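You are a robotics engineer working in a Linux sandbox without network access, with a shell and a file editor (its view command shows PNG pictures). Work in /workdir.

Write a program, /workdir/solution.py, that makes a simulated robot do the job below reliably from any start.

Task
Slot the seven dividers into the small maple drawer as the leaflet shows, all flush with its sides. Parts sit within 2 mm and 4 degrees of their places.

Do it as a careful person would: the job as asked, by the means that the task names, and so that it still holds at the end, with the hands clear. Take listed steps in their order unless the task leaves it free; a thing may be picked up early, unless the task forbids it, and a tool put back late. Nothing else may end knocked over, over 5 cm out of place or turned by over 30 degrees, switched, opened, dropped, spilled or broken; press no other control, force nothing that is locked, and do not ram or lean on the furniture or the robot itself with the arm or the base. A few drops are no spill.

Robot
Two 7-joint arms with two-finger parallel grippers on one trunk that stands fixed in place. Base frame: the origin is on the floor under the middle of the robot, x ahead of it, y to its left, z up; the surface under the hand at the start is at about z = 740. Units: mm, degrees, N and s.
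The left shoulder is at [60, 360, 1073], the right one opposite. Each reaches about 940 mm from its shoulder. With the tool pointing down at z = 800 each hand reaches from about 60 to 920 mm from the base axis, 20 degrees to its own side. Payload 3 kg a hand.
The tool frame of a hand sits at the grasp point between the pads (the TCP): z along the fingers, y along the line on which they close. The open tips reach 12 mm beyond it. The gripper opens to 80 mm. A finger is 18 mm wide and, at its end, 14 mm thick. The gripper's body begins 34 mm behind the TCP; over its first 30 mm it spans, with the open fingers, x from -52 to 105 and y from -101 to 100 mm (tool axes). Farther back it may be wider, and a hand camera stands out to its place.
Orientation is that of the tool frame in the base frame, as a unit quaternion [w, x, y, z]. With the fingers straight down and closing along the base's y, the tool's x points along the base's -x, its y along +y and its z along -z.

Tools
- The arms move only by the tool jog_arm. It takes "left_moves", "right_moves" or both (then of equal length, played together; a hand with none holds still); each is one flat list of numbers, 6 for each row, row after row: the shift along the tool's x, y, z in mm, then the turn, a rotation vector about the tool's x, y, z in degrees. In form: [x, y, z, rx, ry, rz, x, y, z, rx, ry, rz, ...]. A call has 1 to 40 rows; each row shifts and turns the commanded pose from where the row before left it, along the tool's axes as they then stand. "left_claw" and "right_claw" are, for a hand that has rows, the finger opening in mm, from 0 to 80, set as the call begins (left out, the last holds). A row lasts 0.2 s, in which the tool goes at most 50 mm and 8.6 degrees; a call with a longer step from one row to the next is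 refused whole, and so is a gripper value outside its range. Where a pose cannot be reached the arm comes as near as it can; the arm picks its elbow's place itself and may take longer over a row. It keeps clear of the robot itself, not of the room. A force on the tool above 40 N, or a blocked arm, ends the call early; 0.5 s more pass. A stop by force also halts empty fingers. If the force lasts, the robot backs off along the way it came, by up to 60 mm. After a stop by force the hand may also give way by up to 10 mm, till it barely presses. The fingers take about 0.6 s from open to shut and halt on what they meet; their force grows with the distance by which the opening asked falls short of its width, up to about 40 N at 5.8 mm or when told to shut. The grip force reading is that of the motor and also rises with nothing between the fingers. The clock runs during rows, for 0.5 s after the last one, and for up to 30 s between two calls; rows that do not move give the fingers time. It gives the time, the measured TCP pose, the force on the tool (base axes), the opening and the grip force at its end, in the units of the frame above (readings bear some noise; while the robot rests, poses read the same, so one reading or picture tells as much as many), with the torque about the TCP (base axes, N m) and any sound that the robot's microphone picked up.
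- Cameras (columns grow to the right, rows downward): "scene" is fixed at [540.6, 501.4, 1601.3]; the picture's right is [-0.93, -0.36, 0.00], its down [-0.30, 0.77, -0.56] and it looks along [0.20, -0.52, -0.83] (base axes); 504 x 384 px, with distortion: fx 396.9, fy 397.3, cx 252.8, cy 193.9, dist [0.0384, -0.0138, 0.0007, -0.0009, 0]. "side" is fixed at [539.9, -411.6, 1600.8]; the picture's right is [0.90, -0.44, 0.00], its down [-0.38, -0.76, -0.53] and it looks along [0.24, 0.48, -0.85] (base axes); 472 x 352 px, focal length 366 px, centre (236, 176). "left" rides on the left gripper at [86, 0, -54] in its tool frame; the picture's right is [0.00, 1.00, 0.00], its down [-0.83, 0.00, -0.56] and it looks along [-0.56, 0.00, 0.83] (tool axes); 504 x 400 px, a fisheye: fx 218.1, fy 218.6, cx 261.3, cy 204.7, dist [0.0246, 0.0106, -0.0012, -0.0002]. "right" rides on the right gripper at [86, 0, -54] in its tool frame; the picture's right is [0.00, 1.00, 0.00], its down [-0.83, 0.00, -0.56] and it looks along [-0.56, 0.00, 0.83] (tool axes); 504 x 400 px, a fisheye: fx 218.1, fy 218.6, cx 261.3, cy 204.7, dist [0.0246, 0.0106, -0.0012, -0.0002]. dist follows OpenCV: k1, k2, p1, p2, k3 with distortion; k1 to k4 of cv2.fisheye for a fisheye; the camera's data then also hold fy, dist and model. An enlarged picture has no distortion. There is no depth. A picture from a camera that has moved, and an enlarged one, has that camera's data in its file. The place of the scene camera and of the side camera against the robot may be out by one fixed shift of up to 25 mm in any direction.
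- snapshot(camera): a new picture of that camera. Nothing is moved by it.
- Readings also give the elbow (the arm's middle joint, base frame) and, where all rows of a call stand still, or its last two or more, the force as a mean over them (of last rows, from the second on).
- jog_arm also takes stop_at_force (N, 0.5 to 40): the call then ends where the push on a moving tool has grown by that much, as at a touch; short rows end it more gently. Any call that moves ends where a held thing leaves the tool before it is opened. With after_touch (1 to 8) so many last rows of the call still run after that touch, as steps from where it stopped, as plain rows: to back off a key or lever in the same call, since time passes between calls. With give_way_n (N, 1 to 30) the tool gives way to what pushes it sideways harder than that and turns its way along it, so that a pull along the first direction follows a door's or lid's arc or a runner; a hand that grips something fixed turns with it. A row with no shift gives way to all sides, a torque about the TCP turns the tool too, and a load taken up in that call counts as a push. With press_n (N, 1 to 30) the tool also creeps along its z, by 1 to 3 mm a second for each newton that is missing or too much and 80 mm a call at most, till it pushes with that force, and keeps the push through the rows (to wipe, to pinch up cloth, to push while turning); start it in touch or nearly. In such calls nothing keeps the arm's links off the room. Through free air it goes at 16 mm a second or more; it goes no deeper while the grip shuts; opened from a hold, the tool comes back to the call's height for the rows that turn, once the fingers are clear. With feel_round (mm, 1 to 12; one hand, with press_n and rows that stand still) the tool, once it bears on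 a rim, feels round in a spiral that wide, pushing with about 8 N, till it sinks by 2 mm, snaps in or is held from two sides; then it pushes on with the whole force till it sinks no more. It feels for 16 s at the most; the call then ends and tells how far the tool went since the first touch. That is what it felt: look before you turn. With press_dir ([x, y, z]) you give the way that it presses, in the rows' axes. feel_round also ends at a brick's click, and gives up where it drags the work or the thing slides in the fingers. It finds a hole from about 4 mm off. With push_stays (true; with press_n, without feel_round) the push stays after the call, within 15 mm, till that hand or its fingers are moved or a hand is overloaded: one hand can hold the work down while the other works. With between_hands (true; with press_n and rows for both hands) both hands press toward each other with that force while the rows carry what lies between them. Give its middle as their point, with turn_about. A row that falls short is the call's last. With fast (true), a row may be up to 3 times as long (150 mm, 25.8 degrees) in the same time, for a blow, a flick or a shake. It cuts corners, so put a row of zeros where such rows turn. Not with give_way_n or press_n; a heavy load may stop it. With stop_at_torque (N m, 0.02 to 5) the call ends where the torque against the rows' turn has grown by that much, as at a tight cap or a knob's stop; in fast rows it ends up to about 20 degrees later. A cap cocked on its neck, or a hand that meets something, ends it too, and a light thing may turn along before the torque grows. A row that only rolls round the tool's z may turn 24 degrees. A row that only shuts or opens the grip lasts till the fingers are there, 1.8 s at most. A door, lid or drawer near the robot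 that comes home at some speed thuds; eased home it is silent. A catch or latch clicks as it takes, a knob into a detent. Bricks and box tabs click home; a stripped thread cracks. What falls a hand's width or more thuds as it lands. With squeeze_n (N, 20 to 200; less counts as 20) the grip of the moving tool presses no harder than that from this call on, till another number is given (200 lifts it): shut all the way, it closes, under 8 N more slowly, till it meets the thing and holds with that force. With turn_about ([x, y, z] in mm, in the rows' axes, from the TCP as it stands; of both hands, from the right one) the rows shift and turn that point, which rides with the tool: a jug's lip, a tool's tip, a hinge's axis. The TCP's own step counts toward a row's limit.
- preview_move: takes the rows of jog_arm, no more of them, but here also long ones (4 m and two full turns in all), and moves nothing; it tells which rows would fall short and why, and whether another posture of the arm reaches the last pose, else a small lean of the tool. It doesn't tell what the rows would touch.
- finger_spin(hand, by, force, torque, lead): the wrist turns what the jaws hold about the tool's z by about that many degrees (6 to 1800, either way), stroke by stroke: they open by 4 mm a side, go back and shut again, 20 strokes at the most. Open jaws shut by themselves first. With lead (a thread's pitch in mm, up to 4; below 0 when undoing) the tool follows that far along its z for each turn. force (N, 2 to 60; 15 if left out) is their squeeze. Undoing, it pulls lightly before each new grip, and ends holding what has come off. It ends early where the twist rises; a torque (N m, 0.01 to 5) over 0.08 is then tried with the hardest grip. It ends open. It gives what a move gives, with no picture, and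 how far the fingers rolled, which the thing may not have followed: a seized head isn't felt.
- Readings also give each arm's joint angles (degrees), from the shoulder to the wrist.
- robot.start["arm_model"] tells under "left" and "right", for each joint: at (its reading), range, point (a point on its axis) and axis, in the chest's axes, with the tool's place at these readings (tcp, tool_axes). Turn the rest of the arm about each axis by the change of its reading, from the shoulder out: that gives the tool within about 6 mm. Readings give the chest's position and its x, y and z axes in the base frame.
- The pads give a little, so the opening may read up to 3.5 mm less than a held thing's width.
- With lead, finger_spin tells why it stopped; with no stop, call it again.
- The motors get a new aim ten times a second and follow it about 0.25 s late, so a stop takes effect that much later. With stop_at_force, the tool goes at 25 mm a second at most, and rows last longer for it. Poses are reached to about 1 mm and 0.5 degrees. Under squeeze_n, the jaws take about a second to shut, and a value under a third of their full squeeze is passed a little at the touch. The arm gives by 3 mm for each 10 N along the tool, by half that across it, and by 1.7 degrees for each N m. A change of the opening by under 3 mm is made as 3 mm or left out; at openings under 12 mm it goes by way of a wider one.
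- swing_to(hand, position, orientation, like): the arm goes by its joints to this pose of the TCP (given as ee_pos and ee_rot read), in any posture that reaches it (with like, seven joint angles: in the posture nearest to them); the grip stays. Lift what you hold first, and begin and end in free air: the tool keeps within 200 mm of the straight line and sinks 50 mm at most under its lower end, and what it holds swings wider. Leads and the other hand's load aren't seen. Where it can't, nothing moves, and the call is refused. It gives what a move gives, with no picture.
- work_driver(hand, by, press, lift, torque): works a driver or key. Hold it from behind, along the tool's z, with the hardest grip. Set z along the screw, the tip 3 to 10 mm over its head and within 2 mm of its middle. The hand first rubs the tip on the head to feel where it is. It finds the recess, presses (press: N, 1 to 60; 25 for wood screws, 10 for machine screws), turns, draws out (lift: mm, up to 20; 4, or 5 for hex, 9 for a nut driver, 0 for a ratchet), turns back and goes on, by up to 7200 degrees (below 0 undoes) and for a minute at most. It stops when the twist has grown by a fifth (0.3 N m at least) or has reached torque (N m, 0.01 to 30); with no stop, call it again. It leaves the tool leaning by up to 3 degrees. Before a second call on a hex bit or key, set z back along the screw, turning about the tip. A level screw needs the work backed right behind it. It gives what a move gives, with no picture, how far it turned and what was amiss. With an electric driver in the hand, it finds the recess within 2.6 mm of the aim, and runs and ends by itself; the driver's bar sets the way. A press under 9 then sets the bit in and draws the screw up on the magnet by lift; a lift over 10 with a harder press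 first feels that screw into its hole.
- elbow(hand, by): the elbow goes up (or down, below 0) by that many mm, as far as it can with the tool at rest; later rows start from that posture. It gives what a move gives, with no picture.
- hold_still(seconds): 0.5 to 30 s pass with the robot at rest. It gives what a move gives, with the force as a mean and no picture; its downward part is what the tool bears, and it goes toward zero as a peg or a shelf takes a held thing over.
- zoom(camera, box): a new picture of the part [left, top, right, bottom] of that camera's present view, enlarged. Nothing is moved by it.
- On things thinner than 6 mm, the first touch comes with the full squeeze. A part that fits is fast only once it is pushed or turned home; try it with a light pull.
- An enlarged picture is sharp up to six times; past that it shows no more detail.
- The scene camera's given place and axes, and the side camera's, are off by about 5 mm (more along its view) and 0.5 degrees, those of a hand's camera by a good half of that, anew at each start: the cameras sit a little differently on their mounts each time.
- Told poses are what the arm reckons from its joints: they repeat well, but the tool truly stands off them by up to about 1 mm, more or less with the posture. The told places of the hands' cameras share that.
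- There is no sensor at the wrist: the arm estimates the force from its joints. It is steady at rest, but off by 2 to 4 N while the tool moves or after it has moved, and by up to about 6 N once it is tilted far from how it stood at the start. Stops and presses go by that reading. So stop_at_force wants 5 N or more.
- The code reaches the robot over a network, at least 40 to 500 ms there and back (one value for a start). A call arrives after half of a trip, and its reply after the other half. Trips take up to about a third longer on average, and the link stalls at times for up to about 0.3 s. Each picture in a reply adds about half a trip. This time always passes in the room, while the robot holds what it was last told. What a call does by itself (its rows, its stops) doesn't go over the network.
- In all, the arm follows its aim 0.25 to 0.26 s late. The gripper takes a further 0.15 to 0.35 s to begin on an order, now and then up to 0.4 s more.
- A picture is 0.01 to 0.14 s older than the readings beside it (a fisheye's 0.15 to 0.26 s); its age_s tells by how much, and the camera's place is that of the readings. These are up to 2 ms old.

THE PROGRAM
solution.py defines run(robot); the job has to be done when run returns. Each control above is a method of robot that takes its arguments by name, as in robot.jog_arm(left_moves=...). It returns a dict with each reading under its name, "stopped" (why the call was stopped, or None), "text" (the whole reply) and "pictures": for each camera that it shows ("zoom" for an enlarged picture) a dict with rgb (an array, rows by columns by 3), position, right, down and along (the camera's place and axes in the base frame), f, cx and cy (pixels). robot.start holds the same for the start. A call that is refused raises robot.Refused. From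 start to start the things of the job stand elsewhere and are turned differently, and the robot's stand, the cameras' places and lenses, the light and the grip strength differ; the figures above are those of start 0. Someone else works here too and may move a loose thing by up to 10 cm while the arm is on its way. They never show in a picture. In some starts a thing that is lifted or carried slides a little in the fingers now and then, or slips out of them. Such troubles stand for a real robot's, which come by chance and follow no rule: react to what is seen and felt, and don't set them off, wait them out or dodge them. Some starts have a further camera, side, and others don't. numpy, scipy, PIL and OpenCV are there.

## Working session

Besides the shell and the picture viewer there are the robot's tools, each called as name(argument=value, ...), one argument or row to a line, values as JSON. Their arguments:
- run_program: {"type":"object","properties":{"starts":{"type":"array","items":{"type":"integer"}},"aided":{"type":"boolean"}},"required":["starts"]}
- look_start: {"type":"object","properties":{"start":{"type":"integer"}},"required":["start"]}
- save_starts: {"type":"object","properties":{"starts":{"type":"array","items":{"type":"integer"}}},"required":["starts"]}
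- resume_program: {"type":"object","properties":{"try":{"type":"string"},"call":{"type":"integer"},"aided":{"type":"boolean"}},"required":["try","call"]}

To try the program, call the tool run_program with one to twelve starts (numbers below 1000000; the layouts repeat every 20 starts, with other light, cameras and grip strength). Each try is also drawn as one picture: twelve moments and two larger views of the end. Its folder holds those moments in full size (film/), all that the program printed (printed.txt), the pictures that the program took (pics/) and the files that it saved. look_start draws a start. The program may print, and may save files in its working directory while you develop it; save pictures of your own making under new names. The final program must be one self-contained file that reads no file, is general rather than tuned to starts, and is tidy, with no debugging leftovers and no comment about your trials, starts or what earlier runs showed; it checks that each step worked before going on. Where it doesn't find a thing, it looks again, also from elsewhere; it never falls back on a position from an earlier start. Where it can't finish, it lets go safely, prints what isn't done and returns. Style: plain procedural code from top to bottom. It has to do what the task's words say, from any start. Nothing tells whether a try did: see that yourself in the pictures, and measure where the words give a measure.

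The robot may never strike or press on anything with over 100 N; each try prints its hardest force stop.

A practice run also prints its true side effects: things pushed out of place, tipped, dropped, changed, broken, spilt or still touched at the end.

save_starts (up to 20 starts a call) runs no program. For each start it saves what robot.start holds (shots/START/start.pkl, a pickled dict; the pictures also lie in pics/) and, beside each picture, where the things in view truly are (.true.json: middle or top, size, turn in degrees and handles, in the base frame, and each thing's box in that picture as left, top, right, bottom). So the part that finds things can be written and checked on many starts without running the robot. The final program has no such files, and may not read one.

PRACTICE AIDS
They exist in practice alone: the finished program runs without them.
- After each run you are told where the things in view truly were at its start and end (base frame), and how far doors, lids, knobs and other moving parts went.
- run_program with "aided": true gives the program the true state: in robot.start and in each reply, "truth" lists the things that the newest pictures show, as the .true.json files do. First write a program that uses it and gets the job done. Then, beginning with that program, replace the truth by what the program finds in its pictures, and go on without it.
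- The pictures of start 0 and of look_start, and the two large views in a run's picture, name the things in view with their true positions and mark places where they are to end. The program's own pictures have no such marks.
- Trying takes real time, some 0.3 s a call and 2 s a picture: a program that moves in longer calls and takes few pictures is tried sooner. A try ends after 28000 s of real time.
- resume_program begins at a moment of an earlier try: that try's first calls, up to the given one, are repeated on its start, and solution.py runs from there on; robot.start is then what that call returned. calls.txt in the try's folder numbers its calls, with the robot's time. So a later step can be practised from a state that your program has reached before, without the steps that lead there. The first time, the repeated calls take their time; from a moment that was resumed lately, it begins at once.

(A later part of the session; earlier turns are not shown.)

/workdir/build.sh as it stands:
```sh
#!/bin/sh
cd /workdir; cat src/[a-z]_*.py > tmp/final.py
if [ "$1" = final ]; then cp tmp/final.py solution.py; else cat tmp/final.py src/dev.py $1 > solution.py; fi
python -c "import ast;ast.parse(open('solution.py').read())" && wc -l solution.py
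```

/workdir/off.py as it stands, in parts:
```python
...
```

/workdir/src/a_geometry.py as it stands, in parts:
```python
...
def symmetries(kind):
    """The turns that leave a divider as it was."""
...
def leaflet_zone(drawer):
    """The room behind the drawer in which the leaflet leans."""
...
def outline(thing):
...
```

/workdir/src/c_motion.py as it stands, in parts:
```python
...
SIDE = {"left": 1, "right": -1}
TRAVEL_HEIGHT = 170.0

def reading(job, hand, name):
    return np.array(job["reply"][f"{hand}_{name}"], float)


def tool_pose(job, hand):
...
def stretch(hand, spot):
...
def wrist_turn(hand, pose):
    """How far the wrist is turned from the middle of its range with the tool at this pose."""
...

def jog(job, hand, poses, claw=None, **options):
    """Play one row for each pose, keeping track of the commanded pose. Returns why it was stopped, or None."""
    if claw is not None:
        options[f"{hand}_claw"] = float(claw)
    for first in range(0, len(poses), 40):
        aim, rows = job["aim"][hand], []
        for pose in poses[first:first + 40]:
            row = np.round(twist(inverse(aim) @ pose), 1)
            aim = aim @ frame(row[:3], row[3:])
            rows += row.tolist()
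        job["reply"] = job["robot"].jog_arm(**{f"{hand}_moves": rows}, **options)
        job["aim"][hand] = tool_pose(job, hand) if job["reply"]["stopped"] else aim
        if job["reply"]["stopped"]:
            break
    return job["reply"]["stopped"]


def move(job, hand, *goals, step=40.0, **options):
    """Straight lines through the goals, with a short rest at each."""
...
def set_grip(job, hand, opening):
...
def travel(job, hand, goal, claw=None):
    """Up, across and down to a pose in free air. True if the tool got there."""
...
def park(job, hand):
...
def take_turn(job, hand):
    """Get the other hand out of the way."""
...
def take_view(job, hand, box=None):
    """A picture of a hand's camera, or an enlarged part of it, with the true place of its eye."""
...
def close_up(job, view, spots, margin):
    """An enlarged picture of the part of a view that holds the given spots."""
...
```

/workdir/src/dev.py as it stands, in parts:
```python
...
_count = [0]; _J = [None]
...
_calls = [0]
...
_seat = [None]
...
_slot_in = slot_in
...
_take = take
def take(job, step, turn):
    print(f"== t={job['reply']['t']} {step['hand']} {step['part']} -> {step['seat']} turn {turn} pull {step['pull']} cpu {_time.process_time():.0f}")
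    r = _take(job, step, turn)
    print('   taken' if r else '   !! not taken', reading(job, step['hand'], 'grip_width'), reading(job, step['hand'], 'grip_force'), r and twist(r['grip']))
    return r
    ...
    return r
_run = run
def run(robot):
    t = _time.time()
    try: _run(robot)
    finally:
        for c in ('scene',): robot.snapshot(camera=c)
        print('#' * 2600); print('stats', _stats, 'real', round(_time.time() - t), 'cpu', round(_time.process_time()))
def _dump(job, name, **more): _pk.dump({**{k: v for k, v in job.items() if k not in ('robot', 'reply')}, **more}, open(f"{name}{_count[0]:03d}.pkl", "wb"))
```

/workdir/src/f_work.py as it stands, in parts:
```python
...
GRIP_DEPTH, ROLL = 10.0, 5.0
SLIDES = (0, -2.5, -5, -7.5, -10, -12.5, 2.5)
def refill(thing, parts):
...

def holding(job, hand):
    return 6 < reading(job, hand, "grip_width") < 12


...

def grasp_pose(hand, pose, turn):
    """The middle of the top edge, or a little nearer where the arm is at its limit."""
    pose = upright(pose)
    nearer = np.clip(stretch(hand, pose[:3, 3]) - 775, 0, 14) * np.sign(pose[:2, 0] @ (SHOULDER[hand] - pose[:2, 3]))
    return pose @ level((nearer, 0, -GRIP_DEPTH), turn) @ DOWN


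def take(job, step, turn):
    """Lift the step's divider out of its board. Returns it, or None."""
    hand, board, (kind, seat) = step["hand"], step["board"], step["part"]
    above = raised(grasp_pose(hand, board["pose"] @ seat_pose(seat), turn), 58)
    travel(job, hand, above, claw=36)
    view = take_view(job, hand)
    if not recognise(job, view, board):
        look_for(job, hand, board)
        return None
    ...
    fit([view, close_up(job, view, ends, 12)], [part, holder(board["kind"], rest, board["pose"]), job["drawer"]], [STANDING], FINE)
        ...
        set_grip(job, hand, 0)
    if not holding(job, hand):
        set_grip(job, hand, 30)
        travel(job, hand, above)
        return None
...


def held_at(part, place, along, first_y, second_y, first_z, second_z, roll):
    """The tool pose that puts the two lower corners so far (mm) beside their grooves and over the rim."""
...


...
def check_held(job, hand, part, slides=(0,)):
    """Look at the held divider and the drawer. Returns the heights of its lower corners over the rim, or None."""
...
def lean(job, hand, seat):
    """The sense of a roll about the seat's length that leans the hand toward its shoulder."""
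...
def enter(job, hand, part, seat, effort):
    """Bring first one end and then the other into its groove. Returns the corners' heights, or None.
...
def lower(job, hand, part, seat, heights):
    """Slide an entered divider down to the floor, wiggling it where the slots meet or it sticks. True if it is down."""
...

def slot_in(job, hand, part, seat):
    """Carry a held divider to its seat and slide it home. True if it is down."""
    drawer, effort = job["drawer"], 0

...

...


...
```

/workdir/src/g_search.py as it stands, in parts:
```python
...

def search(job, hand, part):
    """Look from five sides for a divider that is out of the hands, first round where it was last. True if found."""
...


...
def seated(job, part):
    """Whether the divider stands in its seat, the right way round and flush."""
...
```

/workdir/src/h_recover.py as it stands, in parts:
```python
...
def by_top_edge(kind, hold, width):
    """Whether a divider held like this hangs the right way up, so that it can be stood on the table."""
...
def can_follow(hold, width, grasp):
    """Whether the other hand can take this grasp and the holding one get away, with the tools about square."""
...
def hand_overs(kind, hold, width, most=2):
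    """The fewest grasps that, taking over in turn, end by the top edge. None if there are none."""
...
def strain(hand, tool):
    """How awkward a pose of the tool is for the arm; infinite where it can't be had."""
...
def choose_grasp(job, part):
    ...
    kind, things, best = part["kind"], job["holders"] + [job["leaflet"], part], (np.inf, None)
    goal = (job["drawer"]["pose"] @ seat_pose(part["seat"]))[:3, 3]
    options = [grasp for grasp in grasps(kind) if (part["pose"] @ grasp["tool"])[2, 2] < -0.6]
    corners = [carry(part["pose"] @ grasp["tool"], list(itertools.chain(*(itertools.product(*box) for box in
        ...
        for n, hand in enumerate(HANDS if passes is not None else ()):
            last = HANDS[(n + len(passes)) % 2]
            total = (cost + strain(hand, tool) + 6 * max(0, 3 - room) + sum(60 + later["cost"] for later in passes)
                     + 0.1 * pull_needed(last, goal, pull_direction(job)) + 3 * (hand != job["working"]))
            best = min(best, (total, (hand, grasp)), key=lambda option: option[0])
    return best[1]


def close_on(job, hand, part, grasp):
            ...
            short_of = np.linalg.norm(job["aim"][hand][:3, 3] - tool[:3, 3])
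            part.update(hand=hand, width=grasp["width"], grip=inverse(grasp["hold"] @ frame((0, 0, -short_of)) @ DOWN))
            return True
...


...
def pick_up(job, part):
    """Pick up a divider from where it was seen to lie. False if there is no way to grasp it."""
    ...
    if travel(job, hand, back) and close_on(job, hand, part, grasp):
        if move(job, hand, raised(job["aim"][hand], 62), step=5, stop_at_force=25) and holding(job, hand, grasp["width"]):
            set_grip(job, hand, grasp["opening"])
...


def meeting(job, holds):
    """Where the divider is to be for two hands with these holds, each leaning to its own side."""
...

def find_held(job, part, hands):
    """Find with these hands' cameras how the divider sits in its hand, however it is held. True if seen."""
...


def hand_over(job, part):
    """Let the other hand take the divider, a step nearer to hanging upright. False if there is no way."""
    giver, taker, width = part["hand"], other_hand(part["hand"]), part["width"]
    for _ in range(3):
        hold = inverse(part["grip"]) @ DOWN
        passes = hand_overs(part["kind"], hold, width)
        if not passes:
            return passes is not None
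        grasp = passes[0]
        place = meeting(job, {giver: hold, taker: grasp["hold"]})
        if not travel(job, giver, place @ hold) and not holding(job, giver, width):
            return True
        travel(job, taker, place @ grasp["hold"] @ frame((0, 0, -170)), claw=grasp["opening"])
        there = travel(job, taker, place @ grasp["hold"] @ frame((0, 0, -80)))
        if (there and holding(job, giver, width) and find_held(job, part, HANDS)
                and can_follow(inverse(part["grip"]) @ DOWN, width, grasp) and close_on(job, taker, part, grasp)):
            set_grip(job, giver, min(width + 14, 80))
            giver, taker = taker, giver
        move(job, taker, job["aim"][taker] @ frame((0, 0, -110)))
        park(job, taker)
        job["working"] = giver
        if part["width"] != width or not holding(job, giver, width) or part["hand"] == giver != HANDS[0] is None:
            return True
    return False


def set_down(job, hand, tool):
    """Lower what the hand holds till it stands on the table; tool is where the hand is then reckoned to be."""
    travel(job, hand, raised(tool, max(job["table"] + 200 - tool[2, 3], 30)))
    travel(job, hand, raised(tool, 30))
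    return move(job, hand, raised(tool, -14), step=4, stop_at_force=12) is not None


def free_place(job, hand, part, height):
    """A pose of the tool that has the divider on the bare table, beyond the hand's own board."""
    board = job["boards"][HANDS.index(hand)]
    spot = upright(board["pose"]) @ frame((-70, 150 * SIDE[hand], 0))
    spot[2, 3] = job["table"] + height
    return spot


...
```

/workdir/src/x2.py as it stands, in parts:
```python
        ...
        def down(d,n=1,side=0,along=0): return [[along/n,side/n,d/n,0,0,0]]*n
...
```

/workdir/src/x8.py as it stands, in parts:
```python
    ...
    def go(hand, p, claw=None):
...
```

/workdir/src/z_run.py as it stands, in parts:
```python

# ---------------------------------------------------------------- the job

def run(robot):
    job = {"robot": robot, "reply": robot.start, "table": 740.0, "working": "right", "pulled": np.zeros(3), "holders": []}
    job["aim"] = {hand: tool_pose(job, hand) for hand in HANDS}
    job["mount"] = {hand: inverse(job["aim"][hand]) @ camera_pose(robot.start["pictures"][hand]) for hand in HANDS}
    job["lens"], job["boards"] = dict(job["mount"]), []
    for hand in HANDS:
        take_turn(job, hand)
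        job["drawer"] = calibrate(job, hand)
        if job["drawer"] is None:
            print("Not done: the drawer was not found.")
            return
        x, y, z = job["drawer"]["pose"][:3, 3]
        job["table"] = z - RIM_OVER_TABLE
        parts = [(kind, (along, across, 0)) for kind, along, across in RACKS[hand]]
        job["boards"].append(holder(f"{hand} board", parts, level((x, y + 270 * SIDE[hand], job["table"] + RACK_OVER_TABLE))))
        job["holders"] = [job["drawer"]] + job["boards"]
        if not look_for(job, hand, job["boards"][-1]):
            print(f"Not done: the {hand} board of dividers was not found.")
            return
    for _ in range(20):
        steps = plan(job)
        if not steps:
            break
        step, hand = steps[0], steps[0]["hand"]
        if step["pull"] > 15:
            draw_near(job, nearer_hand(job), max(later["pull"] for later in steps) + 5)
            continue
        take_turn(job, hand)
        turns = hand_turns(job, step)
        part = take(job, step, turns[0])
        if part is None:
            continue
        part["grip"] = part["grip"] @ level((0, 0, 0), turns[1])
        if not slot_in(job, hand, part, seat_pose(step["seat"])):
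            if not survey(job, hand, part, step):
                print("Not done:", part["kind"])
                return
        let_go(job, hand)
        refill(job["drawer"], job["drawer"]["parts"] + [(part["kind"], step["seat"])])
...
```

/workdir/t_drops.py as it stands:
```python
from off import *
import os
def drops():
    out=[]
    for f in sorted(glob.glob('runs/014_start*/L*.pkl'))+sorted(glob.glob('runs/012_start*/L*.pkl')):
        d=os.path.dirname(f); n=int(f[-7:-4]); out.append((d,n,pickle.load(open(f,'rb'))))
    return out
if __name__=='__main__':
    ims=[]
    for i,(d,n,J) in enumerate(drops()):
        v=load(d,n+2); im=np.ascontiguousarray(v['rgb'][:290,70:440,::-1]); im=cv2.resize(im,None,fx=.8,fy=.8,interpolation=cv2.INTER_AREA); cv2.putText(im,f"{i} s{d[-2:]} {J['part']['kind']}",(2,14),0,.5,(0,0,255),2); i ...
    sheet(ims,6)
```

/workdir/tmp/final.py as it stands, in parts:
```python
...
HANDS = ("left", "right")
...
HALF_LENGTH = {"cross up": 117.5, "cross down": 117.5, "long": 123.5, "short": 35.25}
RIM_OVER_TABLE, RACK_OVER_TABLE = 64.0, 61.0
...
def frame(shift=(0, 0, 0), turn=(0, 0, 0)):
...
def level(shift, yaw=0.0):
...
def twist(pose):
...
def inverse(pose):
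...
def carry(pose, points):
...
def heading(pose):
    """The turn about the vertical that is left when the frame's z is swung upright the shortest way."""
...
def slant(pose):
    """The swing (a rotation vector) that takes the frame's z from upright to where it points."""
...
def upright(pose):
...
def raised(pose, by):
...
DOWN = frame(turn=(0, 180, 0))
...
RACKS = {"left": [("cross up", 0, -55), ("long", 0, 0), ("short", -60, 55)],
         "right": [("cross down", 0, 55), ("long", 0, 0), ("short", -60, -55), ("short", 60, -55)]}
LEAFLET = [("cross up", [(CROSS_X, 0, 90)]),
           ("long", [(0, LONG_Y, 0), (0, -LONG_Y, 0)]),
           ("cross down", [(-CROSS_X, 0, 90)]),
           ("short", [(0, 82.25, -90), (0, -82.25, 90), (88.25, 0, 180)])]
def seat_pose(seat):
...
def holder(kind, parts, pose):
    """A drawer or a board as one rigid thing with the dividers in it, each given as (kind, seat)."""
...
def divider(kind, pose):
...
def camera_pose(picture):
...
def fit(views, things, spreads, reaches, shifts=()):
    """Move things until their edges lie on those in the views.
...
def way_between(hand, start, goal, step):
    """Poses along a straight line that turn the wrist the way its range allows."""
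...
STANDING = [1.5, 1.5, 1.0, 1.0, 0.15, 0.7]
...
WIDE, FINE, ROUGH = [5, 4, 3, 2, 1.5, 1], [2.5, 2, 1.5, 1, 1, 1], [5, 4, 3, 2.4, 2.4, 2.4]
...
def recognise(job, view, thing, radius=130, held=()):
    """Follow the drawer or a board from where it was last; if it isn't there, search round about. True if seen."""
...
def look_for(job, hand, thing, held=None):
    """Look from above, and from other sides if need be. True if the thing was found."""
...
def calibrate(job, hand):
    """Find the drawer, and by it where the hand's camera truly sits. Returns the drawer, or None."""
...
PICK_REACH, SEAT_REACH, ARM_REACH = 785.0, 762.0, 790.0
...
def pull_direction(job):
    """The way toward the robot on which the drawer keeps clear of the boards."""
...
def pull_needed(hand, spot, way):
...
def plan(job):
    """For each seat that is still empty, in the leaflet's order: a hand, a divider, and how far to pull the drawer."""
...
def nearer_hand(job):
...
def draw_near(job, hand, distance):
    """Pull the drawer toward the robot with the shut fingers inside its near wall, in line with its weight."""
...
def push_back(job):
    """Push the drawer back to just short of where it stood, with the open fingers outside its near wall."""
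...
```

```bash
cd /workdir && cp -r src old/src_mid && python - <<'EOF'
import re
def sub(path, old, new, count=1):
    s = open(path).read()
    assert s.count(old) >= 1, (path, old[:60])
    open(path, 'w').write(s.replace(old, new, count))

# ---- motion
sub('src/c_motion.py', '''def reading(job, hand, name):
    return np.array(job["reply"][f"{hand}_{name}"], float)
''', '''def other_hand(hand):
    return HANDS[1 - HANDS.index(hand)]


def reading(job, hand, name):
    return np.array(job["reply"][f"{hand}_{name}"], float)


def holding(job, hand, width):
    return -4 < reading(job, hand, "grip_width") - width < 3
''')
sub('src/c_motion.py', '''def jog(job, hand, poses, claw=None, **options):''', '''def follow_part(job):
    """Keep the place of the divider in hand up to date, and notice when it has left the fingers."""
    part = job["part"]
    if part["hand"]:
        part["pose"] = tool_pose(job, part["hand"]) @ DOWN @ part["grip"]
        if not holding(job, part["hand"], part["width"]):
            part["hand"] = None


def jog(job, hand, poses, claw=None, **options):''')
sub('src/c_motion.py', '''if job["reply"]["stopped"] else aim
''', '''if job["reply"]["stopped"] else aim
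        follow_part(job)
''')

# ---- work
s = open('src/f_work.py').read()
a, b = s.index('def holding(job, hand):'), s.index('def grasp_pose(')
s = s[:a] + '''def wrist_cost(hand, tool):
    turn = abs(wrist_turn(hand, tool))
    return turn + 10 * max(0, turn - 140) + max(0, abs(heading(tool @ DOWN)) - 110)


def tool_at_seat(job, seat, grip):
    return job["drawer"]["pose"] @ seat_pose(seat) @ inverse(grip) @ DOWN


def best_reading_of(job, hand, kind, seat, grip):
    """Of the like ways to count a grip, the one that has the divider upright and suits the wrist at the seat."""
    return min((grip @ same for same in symmetries(kind)),
               key=lambda same: (same[2, 2] < 0, wrist_cost(hand, tool_at_seat(job, seat, same))))


def hand_turn(job, step):
    """The half turn (0 or 180) of the hand against the divider that suits the wrist at the board and at the seat."""
    hand, (kind, slot) = step["hand"], step["part"]

    def cost(turn):
        grip = best_reading_of(job, hand, kind, step["seat"], level((0, 0, 0), turn))
        return (wrist_cost(hand, step["board"]["pose"] @ seat_pose(slot) @ level((0, 0, 0), turn) @ DOWN)
                + wrist_cost(hand, tool_at_seat(job, step["seat"], grip)))

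    return min((0, 180), key=cost)


''' + s[b:]
a, b = s.index('def take(job, step, turn):'), s.index('def held_at(')
s = s[:a] + '''def take(job, step):
    """Go for the step's divider. Returns it, in hand or not; None if its board wasn't where it had been."""
    hand, board, (kind, slot), turn = step["hand"], step["board"], step["part"], hand_turn(job, step)
    above = raised(grasp_pose(hand, board["pose"] @ seat_pose(slot), turn), 58)
    take_turn(job, hand)
    travel(job, hand, above, claw=36)
    view = take_view(job, hand)
    if not recognise(job, view, board):
        look_for(job, hand, board)
        return None
    part = dict(divider(kind, board["pose"] @ seat_pose(slot)), hand=None, seat=step["seat"], rack=(board, slot), tried=[])
    if np.linalg.norm(raised(grasp_pose(hand, part["pose"], turn), 58)[:3, 3] - above[:3, 3]) > 12:
        return None
    job["part"] = part
    refill(board, [other for other in board["parts"] if other != step["part"]])
    ends = carry(upright(view["tool"] @ DOWN), [[-min(HALF_LENGTH[kind], 100), 0, -52], [HALF_LENGTH[kind], 0, -52]])
    fit([view, close_up(job, view, ends, 12)], [part, board, job["drawer"]], [STANDING], FINE)
    if part["match"] < 0.5:
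        return part
    grasp = grasp_pose(hand, part["pose"], turn)
    move(job, hand, raised(grasp, 28))
    if not move(job, hand, grasp, grasp, step=5, stop_at_force=10):
        set_grip(job, hand, 0)
    if not holding(job, hand, THICKNESS):
        set_grip(job, hand, 30)
        return part
    sits = inverse(tool_pose(job, hand) @ DOWN) @ part["pose"]
    grip = frame((sits[0, 3], 0, sits[2, 3]), (0, twist(sits @ level((0, 0, 0), -turn))[4], 0)) @ level((0, 0, 0), turn)
    part.update(hand=hand, width=THICKNESS, grip=grip, failures=0)
    move(job, hand, raised(grasp, 22), step=6)
    return part


def well_held(job, part):
    """Whether the divider is in hand, square, in the middle of its top edge and deep enough to be slotted in."""
    if part["hand"] is None:
        return False
    part["grip"] = best_reading_of(job, part["hand"], part["kind"], part["seat"], part["grip"])
    along, _, height = inverse(part["grip"])[:3, 3]
    return (abs(along) < 17 and height < -2 and np.linalg.norm(slant(part["grip"])) < 7 and part["failures"] < 4
            and abs(wrist_turn(part["hand"], tool_at_seat(job, part["seat"], part["grip"]))) < 158)


''' + s[b:]
s = s.replace('''    if not holding(job, hand):
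        return None
    view = take_view''', '''    if part["hand"] is None:
        return None
    view = take_view''')
a = s.index('def slot_in(')
s = s[:a] + '''def slot_in(job, hand, part):
    """Carry a well held divider to its seat and make one try at sliding it home. True if it is down."""
    drawer, seat = job["drawer"], seat_pose(part["seat"])

    def hover():
        return held_at(part, upright(drawer["pose"]) @ seat, 2, 0, 0, 28, 36, lean(job, hand, seat) * ROLL)

    goal = hover()
    if stretch(hand, goal[:3, 3]) > ARM_REACH:
        draw_near(job, other_hand(hand), pull_needed(hand, goal[:3, 3], pull_direction(job)) + 10)
        take_turn(job, hand)
        return False
    travel(job, hand, goal)
    if check_held(job, hand, part, SLIDES) is None:
        if part["hand"] and look_for(job, hand, drawer, part) and part["hand"]:
            find_held(job, part, [hand])
        part["failures"] += 1
    elif well_held(job, part) and np.linalg.norm(hover()[:3, 3] - goal[:3, 3]) < 8:
        heights = enter(job, hand, part, seat, part["failures"])
        if heights is not None and lower(job, hand, part, seat, heights):
            return True
        part["failures"] += 1
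        move(job, hand, raised(job["aim"][hand], max(0, goal[2, 3] - job["aim"][hand][2, 3])), step=5)
    return False


def let_go(job, hand, width):
    set_grip(job, hand, min(width + 15, 80))
    travel(job, hand, raised(job["aim"][hand], 70))
'''
open('src/f_work.py', 'w').write(s)

# ---- recovery
s = open('src/h_recover.py').read()
s = s.replace('''grip=inverse(grasp["hold"] @ frame((0, 0, -short_of)) @ DOWN))''', '''failures=0,
                        grip=inverse(grasp["hold"] @ frame((0, 0, -short_of)) @ DOWN))''')
s = s.replace('''step=5, stop_at_force=25) and holding(job, hand, grasp["width"]):''', '''step=5, stop_at_force=25) and part["hand"]:''')
s = s.replace('''            last = HANDS[(n + len(passes)) % 2]
            total = (cost + strain(hand, tool) + 6 * max(0, 3 - room) + sum(60 + later["cost"] for later in passes)
                     + 0.1 * pull_needed(last, goal, pull_direction(job)) + 3 * (hand != job["working"]))
''', '''            last = HANDS[(n + len(passes)) % 2]
            grip = best_reading_of(job, last, kind, part["seat"], inverse(([grasp] + passes)[-1]["hold"] @ DOWN))
            at_seat = tool_at_seat(job, part["seat"], grip)
            total = (cost + strain(hand, tool) + 6 * max(0, 3 - room) + sum(60 + later["cost"] for later in passes)
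                     + 0.1 * pull_needed(last, at_seat[:3, 3], way) + 0.15 * wrist_cost(last, at_seat))
''')
s = s.replace('''    goal = (job["drawer"]["pose"] @ seat_pose(part["seat"]))[:3, 3]
''', '''    way = pull_direction(job)
''')
a, b = s.index('def find_held('), s.index('def hand_over(')
find_held = s[a:b]
s = s[:a] + '''def hand_over(job, part):
    """Let the other hand take the divider, a step nearer to hanging upright. False if it stays as it was."""
    giver, taker, width = part["hand"], other_hand(part["hand"]), part["width"]
    for _ in range(3):
        hold = inverse(part["grip"]) @ DOWN
        passes = hand_overs(part["kind"], hold, width)
        if not passes:
            return passes is not None
        grasp = passes[0]
        place = meeting(job, {giver: hold, taker: grasp["hold"]})
        travel(job, giver, place @ hold)
        if part["hand"] is None:
            return True
        travel(job, taker, place @ grasp["hold"] @ frame((0, 0, -170)), claw=grasp["opening"])
        if (travel(job, taker, place @ grasp["hold"] @ frame((0, 0, -80))) and part["hand"] and find_held(job, part, HANDS)
                and can_follow(inverse(part["grip"]) @ DOWN, width, grasp) and close_on(job, taker, part, grasp)):
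            set_grip(job, giver, min(width + 14, 80))
        spare = giver if part["hand"] == taker else taker
        move(job, spare, job["aim"][spare] @ frame((0, 0, -110)))
        park(job, spare)
        job["working"] = other_hand(spare)
        if part["hand"] != giver:
            return True
    return False


def put_aside(job, part):
    """Set the held divider on the bare table beyond the hand's own board, upright if it hangs so, and let go."""
    hand, kind = part["hand"], part["kind"]
    grip = best_reading_of(job, hand, kind, part["seat"], part["grip"])
    spot = upright(job["boards"][HANDS.index(hand)]["pose"]) @ frame((-70, 150 * SIDE[hand], 0))
    lean_by = inverse(grip) if by_top_edge(kind, inverse(grip) @ DOWN, part["width"]) else np.eye(4)
    tool = min((spot @ turn @ lean_by @ DOWN for turn in (np.eye(4), HALF_TURN)), key=lambda pose: strain(hand, pose))
    tool = raised(tool, job["table"] - outline(divider(kind, tool @ DOWN @ grip))[:, 2].min())
    for height in (job["table"] + TRAVEL_HEIGHT - tool[2, 3], 25):
        if part["hand"]:
            travel(job, hand, raised(tool, max(height, 25)))
    if part["hand"]:
        move(job, hand, raised(tool, -14), step=3, stop_at_force=8)
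        let_go(job, hand, part["width"])
'''
open('src/h_recover.py', 'w').write(s)
s = open('src/g_search.py').read()
s = s.replace('def search(job, hand, part):', find_held + 'def search(job, hand, part):')
open('src/g_search.py', 'w').write(s)

open('src/z_run.py', 'w').write('''

# ---------------------------------------------------------------- the job

def survey(job):
    """Let each hand find the drawer and the board on its own side. True if all was found."""
    for hand in HANDS:
        take_turn(job, hand)
        drawer = calibrate(job, hand)
        if drawer is None:
            print("The drawer was not found.")
            return False
        x, y, z = drawer["pose"][:3, 3]
        job.update(drawer=drawer, table=z - RIM_OVER_TABLE, leaflet=job.get("leaflet") or leaflet_zone(drawer))
        parts = [(kind, (along, across, 0)) for kind, along, across in RACKS[hand]]
        job["boards"].append(holder(f"{hand} board", parts, level((x, y + 270 * SIDE[hand], job["table"] + RACK_OVER_TABLE))))
        job["holders"] = [drawer] + job["boards"]
        if not look_for(job, hand, job["boards"][-1]):
            print(f"The {hand} board of dividers was not found.")
            return False
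    return True


def bring_home(job, part):
    """See a divider through to its seat, whatever befalls it on the way. True if it was seen to be in."""
    for _ in range(50):
        hand = part["hand"]
        if hand is None:
            if not search(job, job["working"], part):
                print(f"A {part['kind']} divider was lost.")
                return False
            if seated(job, part):
                return True
            if not pick_up(job, part):
                print(f"A {part['kind']} divider lies where it can't be grasped.")
                return False
        elif not by_top_edge(part["kind"], inverse(part["grip"]) @ DOWN, part["width"]):
            if not hand_over(job, part):
                put_aside(job, part)
        elif not well_held(job, part):
            put_aside(job, part)
        elif slot_in(job, hand, part):
            let_go(job, hand, THICKNESS)
            if look_at_seat(job, hand, part) and seated(job, part):
                return True
    print(f"A {part['kind']} divider would not go in.")
    return False


def fill_drawer(job):
    """Work through the leaflet, drawing the drawer near where a seat is out of reach."""
    for _ in range(30):
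        steps = plan(job)
        if not steps:
            return
        if steps[0]["pull"] > 15:
            draw_near(job, nearer_hand(job), max(step["pull"] for step in steps) + 5)
        elif part := take(job, steps[0]):
            if not bring_home(job, part):
                return
            refill(job["drawer"], job["drawer"]["parts"] + [(part["kind"], part["seat"])])


def run(robot):
    job = {"robot": robot, "reply": robot.start, "table": 740.0, "working": "right", "pulled": np.zeros(3),
           "drawer": holder("drawer", [], np.eye(4)), "boards": [], "holders": [], "part": {"hand": None}}
    job["aim"] = {hand: tool_pose(job, hand) for hand in HANDS}
    job["mount"] = {hand: inverse(job["aim"][hand]) @ camera_pose(robot.start["pictures"][hand]) for hand in HANDS}
    job["lens"] = dict(job["mount"])
    try:
        if survey(job):
            fill_drawer(job)
    except robot.Refused as refusal:
        print("A move was refused:", refusal)
    if job["part"]["hand"]:
        put_aside(job, job["part"])
    if not push_back(job):
        print("Not done: the drawer is not back in its place.")
    park(job, job["working"])
    missing = [kind for kind, seats in LEAFLET for seat in seats if (kind, seat) not in job["drawer"]["parts"]]
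    print(f"Not done: these dividers are not in the drawer: {', '.join(missing)}." if missing else "All seven dividers are in.")
''')

# ---- dev hooks
s = open('src/dev.py').read()
s = s.replace('''def slot_in(job, hand, part, seat):
    _seat[0] = seat
    return _slot_in(job, hand, part, seat)''', '''def slot_in(job, hand, part):
    _seat[0] = seat_pose(part['seat'])
    return _slot_in(job, hand, part)''')
s = s.replace('''def take(job, step, turn):''', '''def take(job, step):''').replace('turn {turn} pull', 'turn {hand_turn(job, step)} pull').replace('_take(job, step, turn)', '_take(job, step)')
s = s.replace("""print('   taken' if r else '   !! not taken', reading(job, step['hand'], 'grip_width'), reading(job, step['hand'], 'grip_force'), r and twist(r['grip']))""",
 """print('   taken' if r and r['hand'] else '   !! not taken', reading(job, step['hand'], 'grip_width'), reading(job, step['hand'], 'grip_force'), r and 'grip' in r and twist(r['grip']))""")
s = s.replace('''_run = run
''', '''def _t(job): return f"t={job['reply']['t']} v{_count[0]} call {_calls[0]}"
def _jt(job, h): return reading(job, h, 'joint angles').round().astype(int).tolist()
_look_at_seat = look_at_seat
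def look_at_seat(job, hand, part):
    del _fits[:]; r = _look_at_seat(job, hand, part); b = max([f for f in _fits if f['kind'] != 'drawer'] or _fits, key=lambda t: t['score'])
    d = twist(inverse(job['drawer']['pose'] @ seat_pose(part['seat'])) @ part['pose']); ok = r and seated(job, part)
    print(f"   {'' if ok else '!! NOT '}seat-check {_t(job)} {part['kind']} m {b['match']:.2f} s {b['score']:.2f} n {b['seen']} d {d} drawer {_last.get('text')}")
    return r
_search = search
def search(job, hand, part):
    print(f"!! search {_t(job)} {hand} {part['kind']} last {twist(part['pose'])}"); _dump(job, 'S'); _stats['search'] = _stats.get('search', 0) + 1
    r = _search(job, hand, part); print(f"   found {r} {_t(job)} {twist(part['pose'])} seated {seated(job, part)} rel seat {twist(inverse(job['drawer']['pose'] @ seat_pose(part['seat'])) @ part['pose'])}"); _dump(job, 'F')
    return r
_find_fallen = find_fallen
def find_fallen(job, views, kind, middle, guesses):
    r = _find_fallen(job, views, kind, middle, guesses); print('   find_fallen', r and (round(r['match'], 2), r['seen']), [(h['kind'], round(h['match'], 2), h['seen']) for h in job['holders'] if 'match' in h])
    return r
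def _g(g): return f"w {g['width']} open {g['opening']} cost {g['cost']:.0f} hold at {g['hold'][:3,3]} z {g['hold'][:3,2]} x {g['hold'][:3,0]}"
_choose_grasp = choose_grasp
def choose_grasp(job, part):
    r = _choose_grasp(job, part); print('   choice', r and (r[0], _g(r[1]), 'passes', len(hand_overs(part['kind'], r[1]['hold'], r[1]['width']))))
    return r
_close_on = close_on
def close_on(job, hand, part, grasp):
    r = _close_on(job, hand, part, grasp); print(f"   {'' if r else '!! NOT '}closed {_t(job)} {hand} {_g(grasp)} reads {reading(job, hand, 'grip_width')} F {reading(job, hand, 'contact_force')} J {_jt(job, hand)}")
    if _PICS: job['robot'].snapshot(camera='scene')
    return r
_find_held = find_held
def find_held(job, part, hands):
    g = part['grip']; r = _find_held(job, part, hands); b = max(_fits[-11:], key=evidence); _dump(job, 'G', old=g)
    print(f"   {'' if r else '!! NOT '}find_held {_t(job)} m {b['match']:.2f}/{b['seen']} change {twist(inverse(g) @ part['grip'])}")
    return r
_hand_over = hand_over
def hand_over(job, part):
    print(f"!! hand_over {_t(job)} {part['hand']}"); r = _hand_over(job, part); print(f"   handed {r} {part['hand']} {_t(job)} J {_jt(job, 'left')} {_jt(job, 'right')}")
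    return r
_put_aside = put_aside
def put_aside(job, part):
    h = part['hand']; print(f"!! put_aside {_t(job)} {h} grip {twist(part['grip'])} failures {part['failures']}"); _put_aside(job, part); print(f"   aside {twist(part['pose'])} J {_jt(job, h)}")
_PICS = True
class _Counting:
    def __init__(self, robot): self.robot = robot
    def __getattr__(self, name):
        a = getattr(self.robot, name)
        if name in ('start', 'Refused'): return a
        def call(**k): _calls[0] += 1; return a(**k)
        return call
_run = run
''').replace('try: _run(robot)', 'try: _run(_Counting(robot))')
open('src/dev.py', 'w').write(s)
EOF
./build.sh && python -m pyflakes tmp/final.py 2>&1 | head; grep -n "holding(" src/[a-z]_*.py; cat t_grasp.py
```

```text
1574 solution.py
python3.13: No module named pyflakes
src/c_motion.py:18:def holding(job, hand, width):
src/c_motion.py:78:        if not holding(job, part["hand"], part["width"]):
src/f_work.py:70:    if not holding(job, hand, THICKNESS):
src/h_recover.py:99:        if holding(job, hand, grasp["width"]):
from off import *
from t_drops import drops
R=pickle.load(open('tmp/fallen.pkl','rb')); D=drops()
for i,(kind,pose,things,table,hand) in R.items():
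    if sys.argv[1:] and str(i) not in sys.argv[1:]: continue
    J=D[i][2]; J['holders']=[holder(k,p,q) for k,p,q in things[:3]]; J['drawer']=J['holders'][0]; J['boards']=J['holders'][1:]; J['leaflet']=leaflet_zone({'pose':frame(-J['pulled'])@J['drawer']['pose']})
    part=dict(divider(kind,pose),seat=J['step']['seat'],tried=[]); t=time.time(); c=choose_grasp(J,part)
    f=lambda g:f"[w{g['width']:.0f} o{g['opening']:.0f} at {g['hold'][:3,3].round()} z {g['hold'][:3,2].round(1)} c{g['cost']:.0f}]"
    if c is None: print(i,kind,f'{time.time()-t:.1f}s NONE',pose[2,:3].round(2)); continue
    h,g=c; ps=hand_overs(kind,g['hold'],g['width']); tool=pose@g['tool']
    print(i,kind,f'{time.time()-t:.1f}s',h,f(g),'tilt',round(np.linalg.norm(slant(tool@DOWN))),'room',round(gap(gripper(tool,g['opening']),J['holders'],table),1),'->',*map(f,ps),end=' ')
    if ps:
        holds={h:g['hold'],HANDS[1-HANDS.index(h)]:ps[0]['hold']}; m=meeting(J,holds); print('wt',[round(wrist_turn(k,m@holds[k])) for k in HANDS],[round(strain(k,m@holds[k]),0) for k in HANDS],end='')
    print()
```

View /workdir/start0/pics/000_scene.png

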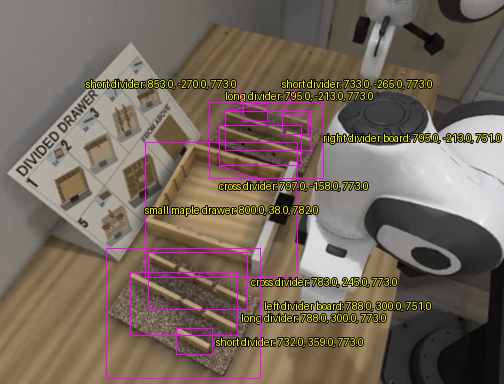

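```bash
cd /workdir && cat > lint.py <<'EOF'
import ast, builtins, sys, symtable
src = open('tmp/final.py').read(); top = symtable.symtable(src, 'f', 'exec'); defined = {s.get_name() for s in top.get_symbols() if s.is_assigned() or s.is_imported() or s.is_namespace()}
used = set()
def walk(t):
    for s in t.get_symbols():
        if s.is_referenced() and (s.is_global() or t is top):
            used.add(s.get_name())
            if s.get_name() not in defined and not hasattr(builtins, s.get_name()): print('UNDEFINED', t.get_name(), s.get_name())
        elif t is not top and s.is_local() and not s.is_referenced() and not s.get_name().startswith(('_', '.')) and not any(s.get_name() in c.get_identifiers() for c in t.get_children()): print('unused local', t.get_name(), s.get_name())
    for c in t.get_children(): walk(c)
walk(top); print('unused', defined - used - {'run'}); print('long lines', [n + 1 for n, l in enumerate(src.splitlines()) if len(l) > 125])
EOF
python lint.py
cat > src/x10.py <<'EOF'
_R = {}
_slot_in9 = slot_in
def slot_in(job, hand, part):
    if not _R:
        _R['rng'] = rng = np.random.default_rng(int(abs(job['drawer']['pose'][0, 3] * 1000))); _R['k'] = set(rng.choice(7, 2, replace=False).tolist()); print('DROPS AT', _R['k'])
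    rng = _R['rng']; n = len(job['drawer']['parts']); seat = seat_pose(part['seat'])
    if n not in _R['k']: return _slot_in9(job, hand, part)
    _R['k'].discard(n)
    goal = held_at(part, upright(job['drawer']['pose']) @ seat, 2, 0, 0, 28, 36, lean(job, hand, seat) * ROLL)
    here, top = job['aim'][hand], job['table'] + TRAVEL_HEIGHT; goals = [raised(p, top - p[2, 3]) for p in (here, goal)] + [goal]; poses = []
    for a, b in zip([here] + goals, goals): poses += way_between(hand, a, b, 40) + [b]
    u = rng.uniform(); i = int(rng.integers(1, len(poses) - 2)) if u < .75 else len(poses)
    if u > .9: poses.append(raised(goal, -rng.uniform(5, 24))); i += 1
    if not jog(job, hand, poses[:i]):
        print('!! DROP', part['kind'], round(u, 2), i, len(poses), _t(job))
        if not jog(job, hand, (poses[i:] + poses[-1:] * 5)[:4], claw=14): set_grip(job, hand, 0)
    return False
EOF
./build.sh src/x10.py && python t_grasp.py 0 1 5 11 21
```

```text
unused local solid cells
unused local divider_shape gap
unused local board_shape lit
unused local candidates view
unused local candidates radius
unused local candidates flat
unused local travel top
unused local travel far
unused local surroundings thing
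unused local sight_drawer middle
unused local sight_drawer yaws
unused local sightings_of_drawer best
unused local misfit fix
unused local misfit mean
unused local pull_direction foot
unused local plan cheapest
unused local plan kind
unused local plan empty
unused local enter tilt
unused local poses_on_line rolls
unused local poses_on_line wide
unused local lambda trial
unused local best_of kind
unused local find_fallen middle
unused {'divider_shape'}
long lines [714, 1200, 1218, 1227, 1253, 1377, 1442]
1591 solution.py
0 cross up 0.4s left [w9 o28 at [  0.   0. -10.] z [ 0.  0. -1.] c0] tilt 16 room 36.0 -> 
1 long 2.0s right [w55 o69 at [ 78.   0. -28.] z [-0.3  1.  -0. ] c14] tilt 19 room 6.2 -> [w9 o28 at [  0.   0. -10.] z [ 0.  0. -1.] c0] wt [11, -40] [np.float64(19.0), np.float64(20.0)]
5 cross down 0.3s right [w9 o28 at [  0.   0. -10.] z [-0.  0. -1.] c0] tilt 0 room 17.1 -> 
11 short 0.2s left [w9 o28 at [  0.  -0. -45.] z [-0.  0.  1.] c0] tilt 1 room 16.7 -> 
21 cross up 1.1s left [w55 o69 at [  0.   0. -28.] z [-0.3  1.  -0. ] c6] tilt 2 room 6.6 -> [w9 o28 at [-78.   0. -10.] z [ 0.  0. -1.] c23] wt [17, 117] [np.float64(19.0), np.float64(24.0)]
```

run_program(
  starts=[20,21,22,23,24,25,26,27,28,29,30,58],
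)

```text
start 20: the program ran to its end; ended at 788 s after 352 calls; force stops 0; side effects: none; picture: runs/016_start20/film.png
truly, at the start (base frame, mm): small maple drawer middle [800.0, 38.0, 782.0], turned -88.0 degrees; cross divider middle [783.0, 245.0, 773.0], turned -4.0 degrees; long divider middle [788.0, 300.0, 773.0], turned -4.0 degrees; long divider middle [795.0, -213.0, 773.0], turned -2.0 degrees; cross divider middle [797.0, -158.0, 773.0], turned -2.0 degrees; short divider middle [732.0, 359.0, 773.0], turned -4.0 degrees; short divider middle [733.0, -265.0, 773.0], turned -2.0 degrees; short divider middle [853.0, -270.0, 773.0], turned -2.0 degrees; left divider board middle [788.0, 300.0, 751.0], turned -94.0 degrees; right divider board middle [795.0, -213.0, 751.0], turned -92.0 degrees
truly, at the end (base frame, mm): small maple drawer middle [786.0, 42.0, 782.0], turned -87.0 degrees; cross divider middle [858.0, 45.0, 775.0], turned -87.0 degrees; long divider middle [805.0, 87.0, 775.0], turned -177.0 degrees; long divider middle [809.0, -2.0, 775.0], turned 3.0 degrees; cross divider middle [756.0, 40.0, 775.0], turned 93.0 degrees; short divider middle [802.0, 125.0, 775.0], turned -87.0 degrees; short divider middle [896.0, 47.0, 775.0], turned -177.0 degrees; short divider middle [812.0, -39.0, 775.0], turned 93.0 degrees
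################################################################################################################################################################################################################################################################################################################################################################################################################################################################################################################################################################################################################################################################################################################################################################################################################################################################################################################################################################################################################################################################################################################################################################################################################################################################################################################################################################################################################################################################################################################################################################################################################################################################################################################################################################################################################################################################################################################################################################################################################################################################################################################################################################################################################################################################################################################################################################################################################################################################################################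####################################
stats {'enter': 8, 'entered': 8, 'search': 3} real 1253 cpu 69

start 21: the program ran to its end; ended at 559 s after 282 calls; force stops 0; side effects: none; picture: runs/016_start21/film.png
truly, at the start (base frame, mm): small maple drawer middle [587.0, -71.0, 782.0], turned -91.0 degrees; cross divider middle [569.0, 157.0, 773.0], turned -10.0 degrees; long divider middle [578.0, 211.0, 773.0], turned -10.0 degrees; long divider middle [595.0, -315.0, 773.0], turned 0.0 degrees; cross divider middle [595.0, -260.0, 773.0], turned 0.0 degrees; short divider middle [529.0, 275.0, 773.0], turned -10.0 degrees; short divider middle [535.0, -370.0, 773.0], turned 0.0 degrees; short divider middle [655.0, -370.0, 773.0], turned 0.0 degrees; right divider board middle [595.0, -315.0, 751.0], turned -90.0 degrees; left divider board middle [578.0, 211.0, 751.0], turned -100.0 degrees; drawer leaflet middle [861.0, -96.0, 873.0], turned -89.0 degrees
truly, at the end (base frame, mm): small maple drawer middle [584.0, -71.0, 782.0], turned -90.0 degrees; cross divider middle [656.0, -71.0, 775.0], turned -90.0 degrees; long divider middle [606.0, -26.0, 775.0], turned 0.0 degrees; long divider middle [605.0, -116.0, 775.0], turned 0.0 degrees; cross divider middle [555.0, -71.0, 775.0], turned 90.0 degrees; short divider middle [606.0, 12.0, 775.0], turned -90.0 degrees; short divider middle [694.0, -71.0, 775.0], turned 0.0 degrees; short divider middle [605.0, -153.0, 775.0], turned 90.0 degrees; right divider board middle [595.0, -315.0, 751.0], turned -90.0 degrees; left divider board middle [578.0, 211.0, 751.0], turned -100.0 degrees
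################################################################################################################################################################################################################################################################################################################################################################################################################################################################################################################################################################################################################################################################################################################################################################################################################################################################################################################################################################################################################################################################################################################################################################################################################################################################################################################################################################################################################################################################################################################################################################################################################################################################################################################################################################################################################################################################################################################################################################################################################################################################################################################################################################################################################################################################################################################################################################################################################################################################################################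#####################################
stats {'enter': 7, 'entered': 7, 'search': 3} real 916 cpu 66

start 22: the program ran to its end; ended at 636 s after 320 calls; force stops 0; side effects: none; picture: runs/016_start22/film.png
truly, at the start (base frame, mm): small maple drawer middle [681.0, -29.0, 782.0], turned -90.0 degrees; cross divider middle [695.0, 160.0, 773.0], turned 0.0 degrees; long divider middle [695.0, 215.0, 773.0], turned 0.0 degrees; long divider middle [685.0, -288.0, 773.0], turned -2.0 degrees; cross divider middle [687.0, -233.0, 773.0], turned -2.0 degrees; short divider middle [635.0, 270.0, 773.0], turned 0.0 degrees; short divider middle [623.0, -341.0, 773.0], turned -2.0 degrees; short divider middle [743.0, -346.0, 773.0], turned -2.0 degrees; left divider board middle [695.0, 215.0, 751.0], turned -90.0 degrees; right divider board middle [685.0, -288.0, 751.0], turned -92.0 degrees
truly, at the end (base frame, mm): small maple drawer middle [665.0, -30.0, 782.0], turned -90.0 degrees; cross divider middle [737.0, -30.0, 775.0], turned -90.0 degrees; long divider middle [686.0, 15.0, 775.0], turned 0.0 degrees; long divider middle [687.0, -75.0, 775.0], turned 0.0 degrees; cross divider middle [636.0, -30.0, 775.0], turned 90.0 degrees; short divider middle [686.0, 52.0, 775.0], turned 90.0 degrees; short divider middle [774.0, -29.0, 775.0], turned 0.0 degrees; short divider middle [687.0, -112.0, 775.0], turned 90.0 degrees; right divider board middle [685.0, -287.0, 751.0], turned -92.0 degrees; left divider board middle [695.0, 216.0, 751.0], turned -90.0 degrees
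################################################################################################################################################################################################################################################################################################################################################################################################################################################################################################################################################################################################################################################################################################################################################################################################################################################################################################################################################################################################################################################################################################################################################################################################################################################################################################################################################################################################################################################################################################################################################################################################################################################################################################################################################################################################################################################################################################################################################################################################################################################################################################################################################################################################################################################################################################################################################################################################################################################################################################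####################################
stats {'enter': 7, 'entered': 7, 'search': 3} real 1035 cpu 65

start 23: the program ran to its end; ended at 792 s after 371 calls; force stops 0; side effects: none; picture: runs/016_start23/film.png
truly, at the start (base frame, mm): small maple drawer middle [734.0, 67.0, 782.0], turned -91.0 degrees; cross divider middle [742.0, 261.0, 773.0], turned -1.0 degrees; long divider middle [743.0, 316.0, 773.0], turned -1.0 degrees; long divider middle [736.0, -216.0, 773.0], turned -5.0 degrees; cross divider middle [741.0, -161.0, 773.0], turned -5.0 degrees; short divider middle [684.0, 372.0, 773.0], turned -1.0 degrees; short divider middle [671.0, -265.0, 773.0], turned -5.0 degrees; short divider middle [791.0, -277.0, 773.0], turned -5.0 degrees; left divider board middle [743.0, 316.0, 751.0], turned -91.0 degrees; right divider board middle [736.0, -216.0, 751.0], turned -95.0 degrees
truly, at the end (base frame, mm): 
######################################################################################################################################################################################################################################################################################################################################################################################################################################################################################################################################################################################################################################################################################################################################################################################################################################################################################################################################################################################################################################################################################################################################################################################################################################################################################################################################################################################################################################################################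##############################################################################################################################################################################################################################################################################################################################################################################################################################################################################################################################################################################################################################################################################################################################################################################################################################################################################################################################################################################################################################################################
stats {'enter': 8, 'entered': 8, 'search': 5} real 1217 cpu 79

start 24: the program ran to its end; ended at 519 s after 254 calls; force stops 0; side effects: none; picture: runs/016_start24/film.png
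truly, at the start (base frame, mm): small maple drawer middle [591.0, 137.0, 782.0], turned -86.0 degrees; cross divider middle [595.0, 369.0, 773.0], turned 6.0 degrees; long divider middle [590.0, 424.0, 773.0], turned 6.0 degrees; long divider middle [595.0, -123.0, 773.0], turned -5.0 degrees; cross divider middle [600.0, -68.0, 773.0], turned -5.0 degrees; short divider middle [524.0, 472.0, 773.0], turned 6.0 degrees; short divider middle [531.0, -173.0, 773.0], turned -5.0 degrees; short divider middle [650.0, -183.0, 773.0], turned -5.0 degrees; right divider board middle [595.0, -123.0, 751.0], turned -95.0 degrees; left divider board middle [590.0, 424.0, 751.0], turned -84.0 degrees; drawer leaflet middle [871.0, 142.0, 873.0], turned -90.0 degrees
truly, at the end (base frame, mm): small maple drawer middle [589.0, 136.0, 782.0], turned -86.0 degrees; cross divider middle [661.0, 142.0, 775.0], turned -86.0 degrees; long divider middle [607.0, 183.0, 775.0], turned 4.0 degrees; long divider middle [614.0, 93.0, 775.0], turned 4.0 degrees; cross divider middle [560.0, 134.0, 775.0], turned -86.0 degrees; short divider middle [698.0, 148.0, 768.0], turned 4.0 degrees; short divider middle [605.0, 220.0, 775.0], turned -86.0 degrees; short divider middle [617.0, 56.0, 775.0], turned 94.0 degrees; left divider board middle [590.0, 424.0, 751.0], turned -84.0 degrees
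################################################################################################################################################################################################################################################################################################################################################################################################################################################################################################################################################################################################################################################################################################################################################################################################################################################################################################################################################################################################################################################################################################################################################################################################################################################################################################################################################################################################################################################################################################################################################################################################################################################################################################################################################################################################################################################################################################################################################################################################################################################################################################################################################################################################################################################################################################################################################################################################################################################################################################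#####################################
stats {'enter': 6, 'entered': 6, 'search': 2} real 856 cpu 61

start 25: the program ran to its end; ended at 470 s after 239 calls; force stops 0; side effects: none; picture: runs/016_start25/film.png
truly, at the start (base frame, mm): small maple drawer middle [698.0, 51.0, 782.0], turned -87.0 degrees; cross divider middle [694.0, 259.0, 773.0], turned -1.0 degrees; long divider middle [694.0, 314.0, 773.0], turned -1.0 degrees; long divider middle [688.0, -209.0, 773.0], turned -3.0 degrees; cross divider middle [691.0, -154.0, 773.0], turned -3.0 degrees; short divider middle [635.0, 369.0, 773.0], turned -1.0 degrees; short divider middle [625.0, -260.0, 773.0], turned -3.0 degrees; short divider middle [745.0, -267.0, 773.0], turned -3.0 degrees; right divider board middle [688.0, -209.0, 751.0], turned -93.0 degrees; left divider board middle [694.0, 314.0, 751.0], turned -91.0 degrees
truly, at the end (base frame, mm): small maple drawer middle [689.0, 49.0, 782.0], turned -86.0 degrees; cross divider middle [761.0, 54.0, 775.0], turned -86.0 degrees; long divider middle [707.0, 96.0, 775.0], turned 4.0 degrees; long divider middle [714.0, 6.0, 775.0], turned 4.0 degrees; cross divider middle [660.0, 47.0, 775.0], turned 94.0 degrees; short divider middle [702.0, 128.0, 752.0], turned -176.0 degrees; short divider middle [625.0, -260.0, 773.0], turned -3.0 degrees; short divider middle [745.0, -267.0, 773.0], turned -3.0 degrees; left divider board middle [694.0, 315.0, 751.0], turned -91.0 degrees; right divider board middle [688.0, -209.0, 751.0], turned -93.0 degrees
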